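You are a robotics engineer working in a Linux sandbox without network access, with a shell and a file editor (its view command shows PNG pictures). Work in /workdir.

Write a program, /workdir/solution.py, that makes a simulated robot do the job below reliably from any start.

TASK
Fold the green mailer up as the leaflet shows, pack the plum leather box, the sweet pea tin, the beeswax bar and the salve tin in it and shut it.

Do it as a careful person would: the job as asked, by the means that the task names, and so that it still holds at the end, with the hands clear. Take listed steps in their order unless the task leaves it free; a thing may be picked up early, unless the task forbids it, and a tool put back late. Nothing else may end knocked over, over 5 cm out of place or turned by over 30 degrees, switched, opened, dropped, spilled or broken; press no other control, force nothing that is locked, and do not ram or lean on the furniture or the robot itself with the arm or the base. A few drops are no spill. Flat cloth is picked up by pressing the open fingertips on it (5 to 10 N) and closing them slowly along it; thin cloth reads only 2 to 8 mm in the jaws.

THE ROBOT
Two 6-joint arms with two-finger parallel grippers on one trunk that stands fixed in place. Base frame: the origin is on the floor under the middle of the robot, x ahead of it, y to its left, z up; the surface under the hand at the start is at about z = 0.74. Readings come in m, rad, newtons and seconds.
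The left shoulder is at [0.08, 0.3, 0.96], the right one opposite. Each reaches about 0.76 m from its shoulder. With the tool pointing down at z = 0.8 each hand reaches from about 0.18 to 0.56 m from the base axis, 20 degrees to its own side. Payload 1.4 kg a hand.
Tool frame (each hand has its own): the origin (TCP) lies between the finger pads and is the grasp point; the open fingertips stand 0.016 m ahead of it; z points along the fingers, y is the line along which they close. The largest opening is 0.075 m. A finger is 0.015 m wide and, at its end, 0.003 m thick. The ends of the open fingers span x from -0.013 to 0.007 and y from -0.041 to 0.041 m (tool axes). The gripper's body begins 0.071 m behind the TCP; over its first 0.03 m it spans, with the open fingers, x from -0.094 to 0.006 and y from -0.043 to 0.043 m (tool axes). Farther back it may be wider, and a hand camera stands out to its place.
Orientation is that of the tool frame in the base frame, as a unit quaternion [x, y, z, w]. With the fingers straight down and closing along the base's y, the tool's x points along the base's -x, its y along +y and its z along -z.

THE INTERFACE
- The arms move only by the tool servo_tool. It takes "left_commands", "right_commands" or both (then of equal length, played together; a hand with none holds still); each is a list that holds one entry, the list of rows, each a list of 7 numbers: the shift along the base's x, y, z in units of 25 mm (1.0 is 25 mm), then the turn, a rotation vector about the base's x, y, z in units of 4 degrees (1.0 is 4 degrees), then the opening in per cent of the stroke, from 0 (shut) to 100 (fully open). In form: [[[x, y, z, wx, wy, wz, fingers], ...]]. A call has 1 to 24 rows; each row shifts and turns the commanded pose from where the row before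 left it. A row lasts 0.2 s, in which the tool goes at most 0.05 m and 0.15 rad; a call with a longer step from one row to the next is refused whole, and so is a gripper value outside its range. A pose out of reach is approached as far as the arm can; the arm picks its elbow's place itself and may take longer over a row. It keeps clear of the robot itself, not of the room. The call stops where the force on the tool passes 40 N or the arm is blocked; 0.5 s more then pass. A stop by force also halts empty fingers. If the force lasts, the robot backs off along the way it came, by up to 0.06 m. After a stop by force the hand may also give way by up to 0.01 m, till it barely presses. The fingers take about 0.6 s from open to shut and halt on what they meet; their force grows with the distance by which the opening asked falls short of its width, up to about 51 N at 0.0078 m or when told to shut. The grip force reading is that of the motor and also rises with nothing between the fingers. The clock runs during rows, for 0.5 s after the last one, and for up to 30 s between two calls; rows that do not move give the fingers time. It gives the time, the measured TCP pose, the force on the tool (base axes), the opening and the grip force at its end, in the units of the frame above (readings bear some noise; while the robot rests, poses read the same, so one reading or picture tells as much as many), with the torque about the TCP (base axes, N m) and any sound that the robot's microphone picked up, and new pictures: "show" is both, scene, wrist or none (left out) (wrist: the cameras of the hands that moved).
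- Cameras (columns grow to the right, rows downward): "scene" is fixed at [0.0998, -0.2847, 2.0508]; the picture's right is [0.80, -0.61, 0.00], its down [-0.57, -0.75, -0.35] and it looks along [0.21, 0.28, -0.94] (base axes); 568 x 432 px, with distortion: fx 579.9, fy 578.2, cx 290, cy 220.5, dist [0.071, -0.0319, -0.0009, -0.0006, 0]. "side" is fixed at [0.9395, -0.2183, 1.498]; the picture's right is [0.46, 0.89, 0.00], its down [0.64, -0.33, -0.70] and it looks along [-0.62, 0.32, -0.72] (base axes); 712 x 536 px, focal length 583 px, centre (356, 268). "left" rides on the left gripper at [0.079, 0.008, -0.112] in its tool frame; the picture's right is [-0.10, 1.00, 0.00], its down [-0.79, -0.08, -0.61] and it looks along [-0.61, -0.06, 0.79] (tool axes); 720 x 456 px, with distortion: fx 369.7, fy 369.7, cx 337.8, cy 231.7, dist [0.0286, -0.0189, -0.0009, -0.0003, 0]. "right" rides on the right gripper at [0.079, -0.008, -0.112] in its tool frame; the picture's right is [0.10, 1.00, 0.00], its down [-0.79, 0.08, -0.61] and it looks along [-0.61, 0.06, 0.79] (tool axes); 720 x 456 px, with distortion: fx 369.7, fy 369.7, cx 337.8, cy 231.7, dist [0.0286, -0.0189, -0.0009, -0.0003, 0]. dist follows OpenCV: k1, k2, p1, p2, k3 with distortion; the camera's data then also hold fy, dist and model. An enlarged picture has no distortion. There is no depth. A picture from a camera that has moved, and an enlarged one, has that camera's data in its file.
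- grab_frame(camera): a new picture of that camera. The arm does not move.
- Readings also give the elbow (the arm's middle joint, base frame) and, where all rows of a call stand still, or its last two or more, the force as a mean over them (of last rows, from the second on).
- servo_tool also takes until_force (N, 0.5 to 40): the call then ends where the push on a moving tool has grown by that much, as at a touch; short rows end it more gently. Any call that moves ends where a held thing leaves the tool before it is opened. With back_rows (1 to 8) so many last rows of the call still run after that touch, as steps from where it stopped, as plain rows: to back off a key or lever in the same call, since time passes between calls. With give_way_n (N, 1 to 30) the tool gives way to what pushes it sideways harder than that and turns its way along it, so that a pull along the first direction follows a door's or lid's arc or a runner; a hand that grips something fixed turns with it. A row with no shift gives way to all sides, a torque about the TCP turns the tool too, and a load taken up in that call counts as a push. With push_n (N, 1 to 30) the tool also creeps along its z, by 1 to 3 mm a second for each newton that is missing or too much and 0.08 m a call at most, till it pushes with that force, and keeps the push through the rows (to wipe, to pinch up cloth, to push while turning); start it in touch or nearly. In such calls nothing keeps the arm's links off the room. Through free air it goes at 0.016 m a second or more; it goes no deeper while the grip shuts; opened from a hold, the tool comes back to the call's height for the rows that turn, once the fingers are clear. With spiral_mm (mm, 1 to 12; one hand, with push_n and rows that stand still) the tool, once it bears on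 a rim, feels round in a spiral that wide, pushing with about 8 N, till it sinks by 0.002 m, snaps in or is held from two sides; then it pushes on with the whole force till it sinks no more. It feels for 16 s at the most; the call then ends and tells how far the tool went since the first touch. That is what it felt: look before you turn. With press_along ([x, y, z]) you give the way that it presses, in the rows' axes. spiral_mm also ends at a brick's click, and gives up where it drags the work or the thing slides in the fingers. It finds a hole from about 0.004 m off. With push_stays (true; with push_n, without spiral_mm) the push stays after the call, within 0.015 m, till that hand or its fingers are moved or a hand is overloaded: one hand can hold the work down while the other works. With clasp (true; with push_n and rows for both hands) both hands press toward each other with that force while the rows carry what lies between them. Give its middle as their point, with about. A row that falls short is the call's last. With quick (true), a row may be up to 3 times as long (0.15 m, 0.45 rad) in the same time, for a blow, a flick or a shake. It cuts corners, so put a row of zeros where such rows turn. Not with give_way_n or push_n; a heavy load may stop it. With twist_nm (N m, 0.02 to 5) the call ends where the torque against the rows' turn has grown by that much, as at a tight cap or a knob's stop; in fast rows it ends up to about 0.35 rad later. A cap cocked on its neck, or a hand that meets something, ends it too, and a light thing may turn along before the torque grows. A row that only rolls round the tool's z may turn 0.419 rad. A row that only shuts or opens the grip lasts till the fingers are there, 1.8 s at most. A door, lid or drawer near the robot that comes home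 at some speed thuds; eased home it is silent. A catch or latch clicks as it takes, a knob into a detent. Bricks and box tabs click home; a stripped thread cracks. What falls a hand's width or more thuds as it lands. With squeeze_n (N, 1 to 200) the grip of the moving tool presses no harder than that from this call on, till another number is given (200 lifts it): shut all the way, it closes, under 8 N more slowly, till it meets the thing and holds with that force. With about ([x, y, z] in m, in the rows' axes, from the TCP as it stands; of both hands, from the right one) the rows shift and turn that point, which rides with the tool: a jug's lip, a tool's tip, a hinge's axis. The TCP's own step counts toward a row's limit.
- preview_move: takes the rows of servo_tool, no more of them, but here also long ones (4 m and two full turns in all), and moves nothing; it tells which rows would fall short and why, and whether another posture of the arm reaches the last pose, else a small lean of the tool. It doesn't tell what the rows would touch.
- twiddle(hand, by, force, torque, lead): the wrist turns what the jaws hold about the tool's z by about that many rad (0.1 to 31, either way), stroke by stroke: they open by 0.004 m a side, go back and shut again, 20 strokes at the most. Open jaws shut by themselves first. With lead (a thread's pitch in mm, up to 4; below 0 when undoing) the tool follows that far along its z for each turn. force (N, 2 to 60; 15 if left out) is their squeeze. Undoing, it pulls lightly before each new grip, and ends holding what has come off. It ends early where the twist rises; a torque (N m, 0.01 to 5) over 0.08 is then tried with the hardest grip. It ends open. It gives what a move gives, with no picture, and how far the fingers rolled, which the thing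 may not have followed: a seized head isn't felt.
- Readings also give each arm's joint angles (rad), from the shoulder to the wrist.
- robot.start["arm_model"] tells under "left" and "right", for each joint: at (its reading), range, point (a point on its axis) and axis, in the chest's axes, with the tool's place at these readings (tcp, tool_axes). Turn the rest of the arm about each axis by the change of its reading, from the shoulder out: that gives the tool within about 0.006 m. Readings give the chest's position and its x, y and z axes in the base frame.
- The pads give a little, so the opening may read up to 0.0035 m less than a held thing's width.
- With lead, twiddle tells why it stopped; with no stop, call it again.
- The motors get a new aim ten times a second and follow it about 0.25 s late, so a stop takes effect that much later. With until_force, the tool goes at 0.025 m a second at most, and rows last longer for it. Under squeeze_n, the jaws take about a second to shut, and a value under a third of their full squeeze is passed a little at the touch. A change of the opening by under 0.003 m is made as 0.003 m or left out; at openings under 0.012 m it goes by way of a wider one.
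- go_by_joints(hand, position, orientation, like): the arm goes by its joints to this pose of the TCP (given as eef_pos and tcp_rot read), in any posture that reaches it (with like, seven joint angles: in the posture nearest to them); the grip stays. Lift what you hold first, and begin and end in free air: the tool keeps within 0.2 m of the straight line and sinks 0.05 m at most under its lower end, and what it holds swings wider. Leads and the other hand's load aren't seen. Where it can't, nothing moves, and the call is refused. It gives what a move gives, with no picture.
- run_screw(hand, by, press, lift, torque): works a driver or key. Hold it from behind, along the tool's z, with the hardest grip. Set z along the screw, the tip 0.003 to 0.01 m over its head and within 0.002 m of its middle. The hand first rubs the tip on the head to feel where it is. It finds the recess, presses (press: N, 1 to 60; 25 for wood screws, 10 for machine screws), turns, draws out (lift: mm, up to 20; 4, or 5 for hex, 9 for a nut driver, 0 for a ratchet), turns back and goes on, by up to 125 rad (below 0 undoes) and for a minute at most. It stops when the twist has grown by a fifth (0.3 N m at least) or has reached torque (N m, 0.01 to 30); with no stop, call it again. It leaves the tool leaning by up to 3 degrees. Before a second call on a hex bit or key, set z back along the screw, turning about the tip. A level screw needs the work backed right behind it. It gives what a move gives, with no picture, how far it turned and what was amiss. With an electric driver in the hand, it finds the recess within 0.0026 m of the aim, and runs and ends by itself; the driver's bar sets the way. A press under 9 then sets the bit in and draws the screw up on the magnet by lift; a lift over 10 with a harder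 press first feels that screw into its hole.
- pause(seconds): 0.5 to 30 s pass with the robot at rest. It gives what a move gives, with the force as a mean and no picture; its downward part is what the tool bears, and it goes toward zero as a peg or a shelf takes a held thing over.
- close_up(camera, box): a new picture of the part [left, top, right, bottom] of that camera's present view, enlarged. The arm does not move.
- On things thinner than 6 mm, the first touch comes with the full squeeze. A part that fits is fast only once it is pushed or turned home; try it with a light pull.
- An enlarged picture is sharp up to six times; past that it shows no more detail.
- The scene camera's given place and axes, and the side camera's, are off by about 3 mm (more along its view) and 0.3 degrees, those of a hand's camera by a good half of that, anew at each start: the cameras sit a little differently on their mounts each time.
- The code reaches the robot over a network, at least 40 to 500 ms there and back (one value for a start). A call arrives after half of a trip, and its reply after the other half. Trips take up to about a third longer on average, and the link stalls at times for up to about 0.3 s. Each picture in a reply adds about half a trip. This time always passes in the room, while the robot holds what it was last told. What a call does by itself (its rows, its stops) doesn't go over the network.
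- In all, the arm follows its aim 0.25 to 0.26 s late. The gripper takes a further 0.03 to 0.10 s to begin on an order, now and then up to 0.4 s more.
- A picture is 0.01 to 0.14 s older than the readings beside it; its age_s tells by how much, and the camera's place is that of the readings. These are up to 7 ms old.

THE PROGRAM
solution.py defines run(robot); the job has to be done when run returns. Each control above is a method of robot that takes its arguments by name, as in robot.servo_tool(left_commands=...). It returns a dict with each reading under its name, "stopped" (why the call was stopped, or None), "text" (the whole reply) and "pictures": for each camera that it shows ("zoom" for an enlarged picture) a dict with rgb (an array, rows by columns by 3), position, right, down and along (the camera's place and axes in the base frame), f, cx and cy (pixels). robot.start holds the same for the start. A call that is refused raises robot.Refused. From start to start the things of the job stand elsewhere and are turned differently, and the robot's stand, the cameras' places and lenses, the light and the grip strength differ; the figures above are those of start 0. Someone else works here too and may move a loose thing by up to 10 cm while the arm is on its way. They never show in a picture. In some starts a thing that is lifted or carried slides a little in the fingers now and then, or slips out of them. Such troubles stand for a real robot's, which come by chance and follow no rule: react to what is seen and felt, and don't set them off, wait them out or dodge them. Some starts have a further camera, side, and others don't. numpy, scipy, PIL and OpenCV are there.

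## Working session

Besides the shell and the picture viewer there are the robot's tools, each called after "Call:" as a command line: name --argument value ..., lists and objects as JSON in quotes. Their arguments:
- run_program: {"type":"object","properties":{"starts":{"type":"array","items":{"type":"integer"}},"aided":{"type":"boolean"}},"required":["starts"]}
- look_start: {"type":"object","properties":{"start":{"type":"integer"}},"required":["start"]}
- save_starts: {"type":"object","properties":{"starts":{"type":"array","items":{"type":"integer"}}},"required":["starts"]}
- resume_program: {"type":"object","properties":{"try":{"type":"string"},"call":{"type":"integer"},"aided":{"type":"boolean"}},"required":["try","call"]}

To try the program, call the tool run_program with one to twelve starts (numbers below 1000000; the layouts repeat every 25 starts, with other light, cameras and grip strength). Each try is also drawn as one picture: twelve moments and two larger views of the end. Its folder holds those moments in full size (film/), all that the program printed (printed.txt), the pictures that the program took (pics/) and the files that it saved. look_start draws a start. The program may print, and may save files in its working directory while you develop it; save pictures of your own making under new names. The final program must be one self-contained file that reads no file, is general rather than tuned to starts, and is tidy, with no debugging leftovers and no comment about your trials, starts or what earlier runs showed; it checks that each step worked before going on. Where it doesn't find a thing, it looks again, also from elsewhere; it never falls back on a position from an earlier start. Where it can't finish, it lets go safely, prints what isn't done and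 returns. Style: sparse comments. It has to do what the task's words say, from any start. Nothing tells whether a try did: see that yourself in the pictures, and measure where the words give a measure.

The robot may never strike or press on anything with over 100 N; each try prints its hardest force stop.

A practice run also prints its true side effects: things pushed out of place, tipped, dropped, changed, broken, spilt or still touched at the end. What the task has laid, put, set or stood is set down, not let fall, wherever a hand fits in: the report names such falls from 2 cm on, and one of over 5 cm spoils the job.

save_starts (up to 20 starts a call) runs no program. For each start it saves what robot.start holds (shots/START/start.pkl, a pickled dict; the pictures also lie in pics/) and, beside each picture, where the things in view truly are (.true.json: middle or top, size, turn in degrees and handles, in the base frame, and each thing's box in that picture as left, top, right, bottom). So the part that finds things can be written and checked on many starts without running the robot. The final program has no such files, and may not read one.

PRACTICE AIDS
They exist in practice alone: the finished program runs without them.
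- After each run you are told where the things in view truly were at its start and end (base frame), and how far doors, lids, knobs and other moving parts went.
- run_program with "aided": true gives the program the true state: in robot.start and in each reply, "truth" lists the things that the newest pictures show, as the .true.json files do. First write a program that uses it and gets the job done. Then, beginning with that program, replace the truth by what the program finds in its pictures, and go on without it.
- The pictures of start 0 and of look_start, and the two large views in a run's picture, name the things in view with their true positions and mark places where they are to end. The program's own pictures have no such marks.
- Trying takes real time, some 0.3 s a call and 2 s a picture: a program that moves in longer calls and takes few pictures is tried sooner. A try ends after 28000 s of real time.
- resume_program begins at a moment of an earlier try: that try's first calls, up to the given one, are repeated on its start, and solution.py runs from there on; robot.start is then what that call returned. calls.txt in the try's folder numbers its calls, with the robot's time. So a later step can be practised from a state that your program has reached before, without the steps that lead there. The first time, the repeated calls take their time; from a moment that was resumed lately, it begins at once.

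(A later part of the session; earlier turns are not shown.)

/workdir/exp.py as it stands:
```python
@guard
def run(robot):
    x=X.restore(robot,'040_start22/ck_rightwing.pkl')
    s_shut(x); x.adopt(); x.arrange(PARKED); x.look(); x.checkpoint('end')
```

View /workdir/pics/a.png

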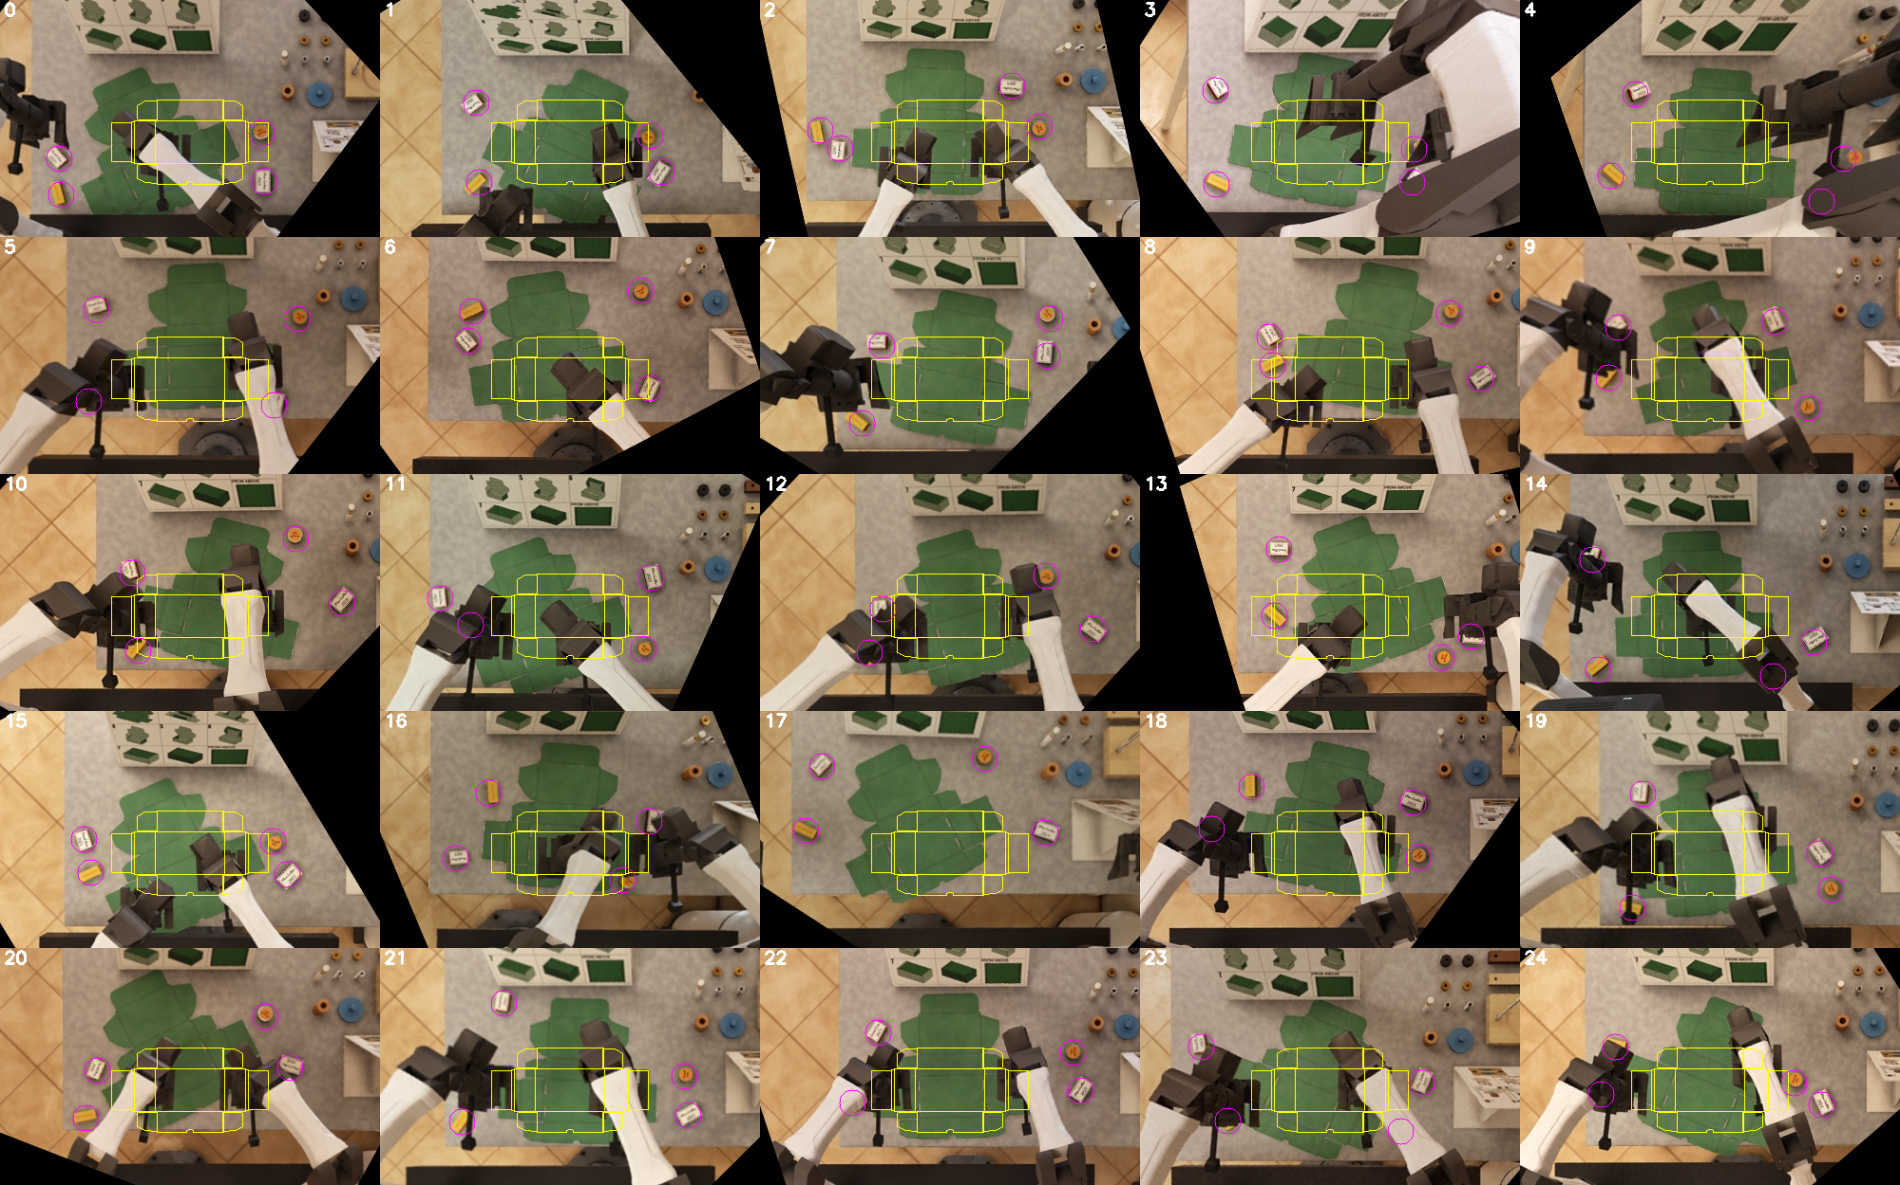

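```bash
cd /workdir; cat feas_c.txt | head -150; wc -l src/*.py flow.py exp.py; ps aux | grep python | head
```

```text
0.4 0 0 backB:96 backA:89
0.4 0 6 backB:113 backA:92 lhold2r:39
0.4 0 -6 backB:93 backA:103 bridge:48 rhold2l:39
0.4 0 12 backB:X backA:98 Aflap:20 tuckl:X lhold2r:X stopr:X
0.4 0 -12 backB:98 backA:X fhoist:21 bridge:X rhold2l:X stopl:X tuckr:X
0.4 0 18 backB:X backA:85 fhoist:X Aflap:46 tuckl:X lhold2r:X stopr:X
0.4 0.05 0 backB:97 backA:107 bridge:48 lhold2r:X
0.4 0.05 6 backB:110 backA:101 lhold2r:X
0.4 0.05 -6 backB:84 backA:X fhoist:29 bridge:X tuckr:23
0.4 0.05 12 backB:X backA:99 wingl:31 shutl:22 lhold2r:X wing2r:31 stopr:X
0.4 0.05 -12 backB:77 backA:X fhoist:X bridge:X rhold2l:22 stopl:X tuckr:X
0.4 0.05 18 backB:X backA:105 fhoist:X tuckl:X lhold2r:X stopr:X
0.4 -0.05 0 backB:X backA:82 rhold2l:X
0.4 -0.05 6 backB:X backA:79 Aflap:22 tuckl:23
0.4 -0.05 -6 backB:103 backA:94 rhold2l:X
0.4 -0.05 12 backB:X backA:77 Aflap:47 tuckl:X lhold2r:22 stopr:X
0.4 -0.05 -12 backB:97 backA:X bridge:22 rhold2l:X wing2l:31 stopl:X wingr:31 shutr:22
0.4 -0.05 18 backB:X backA:77 fhoist:X Aflap:48 tuckl:X wing2l:X wingr:X lhold2r:42 stopr:X
0.42 0 0 backB:X backA:X
0.42 0 6 backB:X backA:88
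0.42 0 -6 backB:105 backA:X bridge:48
0.42 0 12 backB:X backA:84 fhoist:X tuckl:X stopr:X
0.42 0 -12 backB:95 backA:X bridge:X stopl:X tuckr:X
0.42 0 18 backB:X backA:84 fhoist:X Aflap:45 tuckl:X wingl:30 wing2r:30 stopr:X
0.42 0.05 0 backB:X backA:X bridge:48
0.42 0.05 6 backB:X backA:X
0.42 0.05 -6 backB:83 backA:X bridge:X shutl:22 tuckr:X
0.42 0.05 12 backB:X backA:X fhoist:57 tuckl:X stopr:X
0.42 0.05 -12 backB:88 backA:X fhoist:X bridge:X stopl:X tuckr:X
0.42 0.05 18 backB:X backA:94 fhoist:X tuckl:X wingl:X lhold2r:34 wing2r:X stopr:X
0.42 -0.05 0 backB:X backA:86
0.42 -0.05 6 backB:X backA:79 tuckl:X shutr:22
0.42 -0.05 -6 backB:X backA:112
0.42 -0.05 12 backB:X backA:77 fhoist:X Aflap:45 tuckl:X stopr:X
0.42 -0.05 -12 backB:X backA:X bridge:21 stopl:X tuckr:X
0.42 -0.05 18 backB:X backA:77 fhoist:X Aflap:49 tuckl:X wing2l:X wingr:X stopr:X
0.38 0 0 backB:94 backA:92 rhold2l:X lhold2r:X
0.38 0 6 backB:96 backA:94 rhold2l:X lhold2r:X
0.38 0 -6 backB:96 backA:100 bridge:48 rhold2l:X lhold2r:X
0.38 0 12 backB:X backA:99 Aflap:24 lhold2r:X
0.38 0 -12 backB:103 backA:X fhoist:29 bridge:X rhold2l:X
0.38 0 18 backB:X backA:86 fhoist:44 Aflap:X |lholdl:55 tuckl:X lhold2r:X stopr:X
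0.38 0.05 0 backB:86 backA:98 bridge:48 rhold2l:36 lhold2r:X
0.38 0.05 6 backB:X backA:96 lhold2r:X
0.38 0.05 -6 backB:80 backA:120 fhoist:44 bridge:X rhold2l:55 lhold2r:X
0.38 0.05 12 backB:X backA:111 lhold2r:X
0.38 0.05 -12 backB:77 backA:X fhoist:X bridge:X wingl:31 rhold2l:X tuckr:X lhold2r:38 wing2r:31
0.38 0.05 18 backB:X backA:108 fhoist:55 |lholdl:X tuckl:X lhold2r:X stopr:X
0.38 -0.05 0 backB:98 backA:84 rhold2l:X lhold2r:36
0.38 -0.05 6 backB:X backA:80 Aflap:24 rhold2l:X lhold2r:55
0.38 -0.05 -6 backB:97 backA:89 rhold2l:X
0.38 -0.05 12 backB:X backA:77 Aflap:48 tuckl:X rhold2l:38 wing2l:31 wingr:31 lhold2r:X
0.38 -0.05 -12 backB:100 backA:X bridge:24 rhold2l:X
0.38 -0.05 18 backB:X backA:77 fhoist:51 Aflap:X |lholdl:36 tuckl:X wing2l:X wingr:X lhold2r:X stopr:X
0.44 0 0 backB:X backA:97
0.44 0 6 backB:X backA:X fhoist:23 tuckl:42 stopr:X
0.44 0 -6 backB:X backA:X bridge:36 stopl:X tuckr:42
0.44 0 12 backB:X backA:X fhoist:X tuckl:X wingl:X shutl:22 wing2r:X stopr:X
0.44 0 -12 backB:109 backA:X fhoist:21 bridge:X wing2l:X stopl:X tuckr:X wingr:X shutr:22
0.44 0 18 backB:X backA:96 fhoist:X Aflap:44 tuckl:X wingl:21 wing2r:21 stopr:X
0.44 0.05 0 backB:X backA:111 bridge:41 shutl:38
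0.44 0.05 6 backB:X backA:96 wingl:X shutl:38 wing2r:X stopr:X
0.44 0.05 -6 backB:X backA:X fhoist:24 bridge:X stopl:X tuckr:X
0.44 0.05 12 backB:X backA:X fhoist:X tuckl:X wingl:34 shutl:41 wing2r:34 stopr:X
0.44 0.05 -12 backB:78 backA:X fhoist:X bridge:X stopl:X tuckr:X
0.44 0.05 18 backB:X backA:X fhoist:X tuckl:X wingl:X shutl:23 wing2r:X stopr:X
0.44 -0.05 0 backB:X backA:103 shutr:38
0.44 -0.05 6 backB:X backA:80 fhoist:46 tuckl:X stopr:X
0.44 -0.05 -6 backB:X backA:X wing2l:X stopl:X wingr:X shutr:38
0.44 -0.05 12 backB:X backA:83 fhoist:X Aflap:44 tuckl:X stopr:X
0.44 -0.05 -12 backB:X backA:X bridge:22 wing2l:34 stopl:X tuckr:X wingr:34 shutr:41
0.44 -0.05 18 backB:X backA:77 fhoist:X Aflap:50 tuckl:X wing2l:X wingr:X stopr:X
0.36 0 0 backB:95 backA:X grip:X rhold2l:X lhold2r:X
0.36 0 6 backB:96 backA:101 grip:X |lholdl:X rhold2l:X lhold2r:X
0.36 0 -6 backB:100 backA:X bridge:48 rhold2l:X |rholdr:X lhold2r:X
0.36 0 12 backB:X backA:104 grip:X Aflap:24 Aside:X |lholdl:X rhold2l:X lhold2r:X
   141 src/a_core.py
    90 src/b_model.py
   249 src/c_space.py
   330 src/d_view.py
   193 src/e_motion.py
    37 src/f_sight.py
   541 src/g_work.py
   155 src/h_lid.py
    92 src/i_pack.py
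    39 src/k_job.py
   107 src/x_base.py
    87 flow.py
     4 exp.py
  2065 total
agent     3345  0.0  0.0   4320  2652 ?        S    06:06   0:00 grep python
```

```bash
cd /workdir; cat src/a_core.py src/b_model.py
```

```text
import re
from contextlib import suppress
from itertools import product

import cv2
import numpy as np
from scipy.spatial.transform import Rotation as Rot

HANDS = ('left', 'right')
SIDE = {'left': 1, 'right': -1}
OTHER = {'left': 'right', 'right': 'left'}
EX, EY, EZ = np.eye(3)
TABLE_Z = 0.74
rad, deg = np.radians, np.degrees


class Failure(Exception):
    pass


class Stopped(Failure):
    pass


def mm(*values):
    return np.array(values, float) / 1000


def unit(v):
    return np.asarray(v, float) / np.linalg.norm(v)


def rot(axis, angle):
    return cv2.Rodrigues(np.asarray(axis, float) * float(angle))[0]


def rotvec(R):
    return Rot.from_matrix(R).as_rotvec()


def pose(R=np.eye(3), p=(0, 0, 0)):
    T = np.zeros(np.broadcast_shapes(np.shape(R)[:-2], np.shape(p)[:-1]) + (4, 4))
    T[..., :3, :3], T[..., :3, 3], T[..., 3, 3] = R, p, 1
    return T


def inv(T):
    return pose(T[:3, :3].T, -T[:3, :3].T @ T[:3, 3])


def apply(T, X):
    return np.asarray(X, float) @ T[:3, :3].T + T[:3, 3]


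def hinge(point, axis, angle):
    R = rot(axis, angle)
    return pose(R, point - R @ point)


def shifted(T, by):
    return pose(p=by) @ T


def between(A, B, t):
    turn = rotvec(B[:3, :3] @ A[:3, :3].T)
    return pose(rot(turn, t) @ A[:3, :3], A[:3, 3] + t * (B[:3, 3] - A[:3, 3]))


def distance(A, B):
    return np.linalg.norm(A[:3, 3] - B[:3, 3]), np.linalg.norm(rotvec(A[:3, :3] @ B[:3, :3].T))


def heading(T):
    return np.arctan2(T[1, 0], T[0, 0])


def steps(first, last, size):
    return np.linspace(first, last, max(2, int(np.ceil(abs(last - first) / size)) + 1))


Q_MIN = np.array([-2.583, -1.536, 0.035, -1.536, 0.035, -2.059])
Q_MAX = np.array([3.019, 2.059, 3.054, 1.536, 3.107, 2.059])
STIFFNESS = np.array([80, 80, 80, 10, 10, 10.0])
UPPER_ARM, FOREARM = 0.264, np.hypot(0.245, 0.06)
DOWN = np.diag([-1.0, 1.0, -1.0])
TIP, PALM, SLANT = mm(0, 0, 16), mm(6, 0, -71), mm(-33, 0, -6.4)
STROKE = 0.075


def joint_frames(hand, q):
    """Tool pose, and a point and the axis of each joint."""
    s = SIDE[hand]
    q0, q1, q2, q3, q4, q5 = np.moveaxis(q, -1, 0)[..., None]
    ahead = np.cos(q0) * EX - s * np.sin(q0) * EY
    across = np.cos(q0) * EY + s * np.sin(q0) * EX

    def slanted(angle):
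        return np.sin(angle) * ahead + np.cos(angle) * EZ

    foot = 0 * ahead + (0.06, 0.3 * s, 0.96)
    shoulder = foot + 0.02 * ahead
    elbow = shoulder + UPPER_ARM * slanted(q1)
    top = elbow + 0.245 * slanted(q1 + q2) + 0.06 * slanted(q1 + q2 - np.pi / 2)
    down, forward = slanted(q1 + q2 + q3), slanted(q1 + q2 + q3 - np.pi / 2)
    wrist = top + 0.074 * down
    z, side = np.sin(q4) * down - s * np.cos(q4) * across, np.sin(q4) * across + s * np.cos(q4) * down
    x, y = -np.cos(q5) * forward - s * np.sin(q5) * side, np.cos(q5) * side - s * np.sin(q5) * forward
    return (pose(np.stack([x, y, z], -1), wrist + 0.044 * x + 0.1663 * z),
            np.stack([foot, shoulder, elbow, top, wrist, wrist], -2),
            np.stack([0 * ahead - s * EZ, across, across, across, s * forward, -s * z], -2))


def give(hand, q, push, contact=TIP):
    """How far the soft joints' aims must lead for this point of the tool to exert this force."""
    T, points, axes = joint_frames(hand, q)
    tip = T[..., None, :3, :] @ (*contact, 1)
    return np.cross(axes, tip - points) @ np.asarray(push, float) / STIFFNESS


def solve_joints(hand, T):
    """Elbow-up joint angles for tool poses; the elbow's angle is negative where the arm is too short."""
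    s = SIDE[hand]
    x, y, z = np.moveaxis(T[..., :3, :] @ (-0.044, 0, -0.1663, 1) - (0.06, 0.3 * s, 0.96), -1, 0)
    yaw = np.arctan2(y, x)
    R = T[..., :3, :3] @ DOWN
    cos, sin = np.cos(yaw)[..., None], np.sin(yaw)[..., None]
    ahead, across = cos * R[..., 0, :] + sin * R[..., 1, :], cos * R[..., 1, :] - sin * R[..., 0, :]
    pitch = np.arctan2(ahead[..., 2], R[..., 2, 2])
    lean = -np.arcsin(np.clip(across[..., 2], -1, 1))
    roll = np.arctan2(across[..., 0], across[..., 1])
    u, v = np.hypot(x, y) - 0.02 + 0.074 * np.sin(pitch), z + 0.074 * np.cos(pitch)
    c = (u * u + v * v - UPPER_ARM ** 2 - FOREARM ** 2) / (2 * UPPER_ARM * FOREARM)
    bend = np.arccos(np.clip(c, -1, 1))
    shoulder = np.arctan2(u, v) - np.arctan2(FOREARM * np.sin(bend), UPPER_ARM + FOREARM * np.cos(bend))
    elbow = np.where(c > 1, -c, bend + np.arctan2(0.06, 0.245))
    return np.stack([-s * yaw, shoulder, elbow, pitch + np.pi - shoulder - elbow, np.pi / 2 + s * lean, s * roll], -1)


def joint_room(q):
    """How far the joints are from their limits, and the elbow and the wrist from lying straight."""
    return np.min([np.minimum(q - Q_MIN, Q_MAX - q).min(-1), q[..., 2] - 0.5, q[..., 4] - 0.09], 0)


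# The blank, in its own frame: origin under the middle of the floor, x toward the lid, y to the left.
CARD = 0.0028


class Panel:
    def __init__(self, parent, point, axis, outline, holes=()):
        self.parent, self.axis, self.point = parent, np.array(axis, float), mm(*point, 500 * CARD)
        self.rings = [np.array(ring, float) / 1000 for ring in (outline, *holes)]
        self.length = np.ptp(self.rings[0] @ self.axis[:2])
        hull = cv2.convexHull(np.array(outline, np.float32))[:, 0] / 1000
        sides = np.roll(hull, -1, 0) - hull
        self.walls = np.c_[sides[:, 1], -sides[:, 0]] / np.linalg.norm(sides, axis=1)[:, None]
        self.limits = (self.walls * hull).sum(1)
        spots, normals = [], []
        for k, ring in enumerate(self.rings):
            ahead = np.roll(ring, -1, 0)
            sense = np.sign((ring[:, 0] * ahead[:, 1] - ring[:, 1] * ahead[:, 0]).sum()) * (-1 if k else 1)
            for a, b in zip(ring, ahead):
                n = int(round(np.linalg.norm(b - a) / 0.005))
                for t in (np.arange(n) + 0.5) / max(n, 1):
                    spots.append([*(a + t * (b - a)), 0])
                    normals.append(sense * unit([b[1] - a[1], a[0] - b[0], 0]))
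        self.spots, self.normals = np.array(spots), np.array(normals)
        self.corners = np.r_[np.c_[hull, 0 * hull[:, 0]], self.spots[::5]] + CARD / 2 * EZ

    def beyond(self, flat):
        return (self.walls @ flat.T - self.limits[:, None]).max(0)


def make_panels():
    def both(half):
        return half + [(x, -y) for x, y in half[::-1]]

    def wide(half):
        return half + [(-x, y) for x, y in half[::-1]]

    slots = [[(a * 21.5, b * 98.8), (a * 49, b * 98.8), (a * 49, b * 104), (a * 21.5, b * 104)]
             for a in (1, -1) for b in (1, -1)]
    panels = {
        'floor': Panel(None, (0, 0), EZ, both([(-66.5, 108.2), (66.5, 108.2)]), slots),
        'front': Panel('floor', (-66.5, 0), EY, both(
            [(-123.3, 2), (-124.8, 5.6), (-128.4, 9.5), (-134, 11.3), (-134, 105), (-66.5, 105)])),
        'back': Panel('floor', (66.5, 0), -EY, both([(66.5, 105), (134.2, 105)])),
        'lid': Panel('back', (134.2, 0), -EY, both([(134.2, 97.5), (263.5, 97.5)])),
        'tuck': Panel('lid', (263.5, 0), -EY, both(
            [(263.5, 91.8), (302, 91.8), (311, 90.3), (317.7, 86.5), (323.3, 78.8), (325, 70)]))}
    ear = [(70, 104.8), (70, 162.5), (73.5, 166.6), (116, 166.6), (129, 142.5), (131.3, 104.8)]
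    for hand, s in SIDE.items():
        for name, parent, at, outline in (
                ('front ear', 'front', 104.8, [(-x, y) for x, y in ear]),
                ('back ear', 'back', 104.8, ear),
                ('outer', 'floor', 108.2, wide([(68, 108.2), (68, 176.3)])),
                ('top', hand + ' outer', 176.3, wide([(64, 176.3), (64, 183.1)])),
                ('inner', hand + ' top', 183.1, wide([(62.8, 183.1), (60.5, 248.3)])),
                ('wing', 'lid', 96, [(137, 96), (139, 106.5), (143, 115), (151, 126), (162.3, 136.3),
                                     (191.8, 155.2), (235.8, 155.2), (257.6, 96)])):
            panels[f'{hand} {name}'] = Panel(parent, (0, s * at), s * EX, [(x, s * y) for x, y in outline])
    for name, panel in panels.items():
        outside = (panel.spots + 0.0007 * panel.normals)[:, :2]
        panel.cut = np.all([other.beyond(outside) > 0 for other in panels.values() if other is not panel], 0)
        panel.chain = [] if panel.parent is None else panels[panel.parent].chain + [name]
    return panels


PANELS = make_panels()
FOLDS = [name for name in PANELS if name != 'floor']


def panel_poses(M, angles):
    """Pose of each panel, from the floor's pose and the fold angles in degrees."""
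    poses = {'floor': M}
    for name in FOLDS:
        panel = PANELS[name]
        poses[name] = poses[panel.parent] @ hinge(panel.point, panel.axis, rad(angles.get(name, 0)))
    return poses


def first_hit(eye, targets, poses, skip=None):
    """How far along each ray (1 at its target) the first panel lies."""
    nearest = np.full(len(targets), np.inf)
    for name, T in poses.items():
        if name != skip:
            start = (eye - T[:3, 3]) @ T[:3, :3]
            rays = (targets - eye) @ T[:3, :3]
            t = (np.clip(start[2], 0, CARD) - start[2]) / (rays[:, 2] + 1e-12)
            hit = (t > 0) & (PANELS[name].beyond(start[:2] + t[:, None] * rays[:, :2]) < 0)
            nearest[hit] = np.minimum(nearest[hit], t[hit])
    return nearest
```

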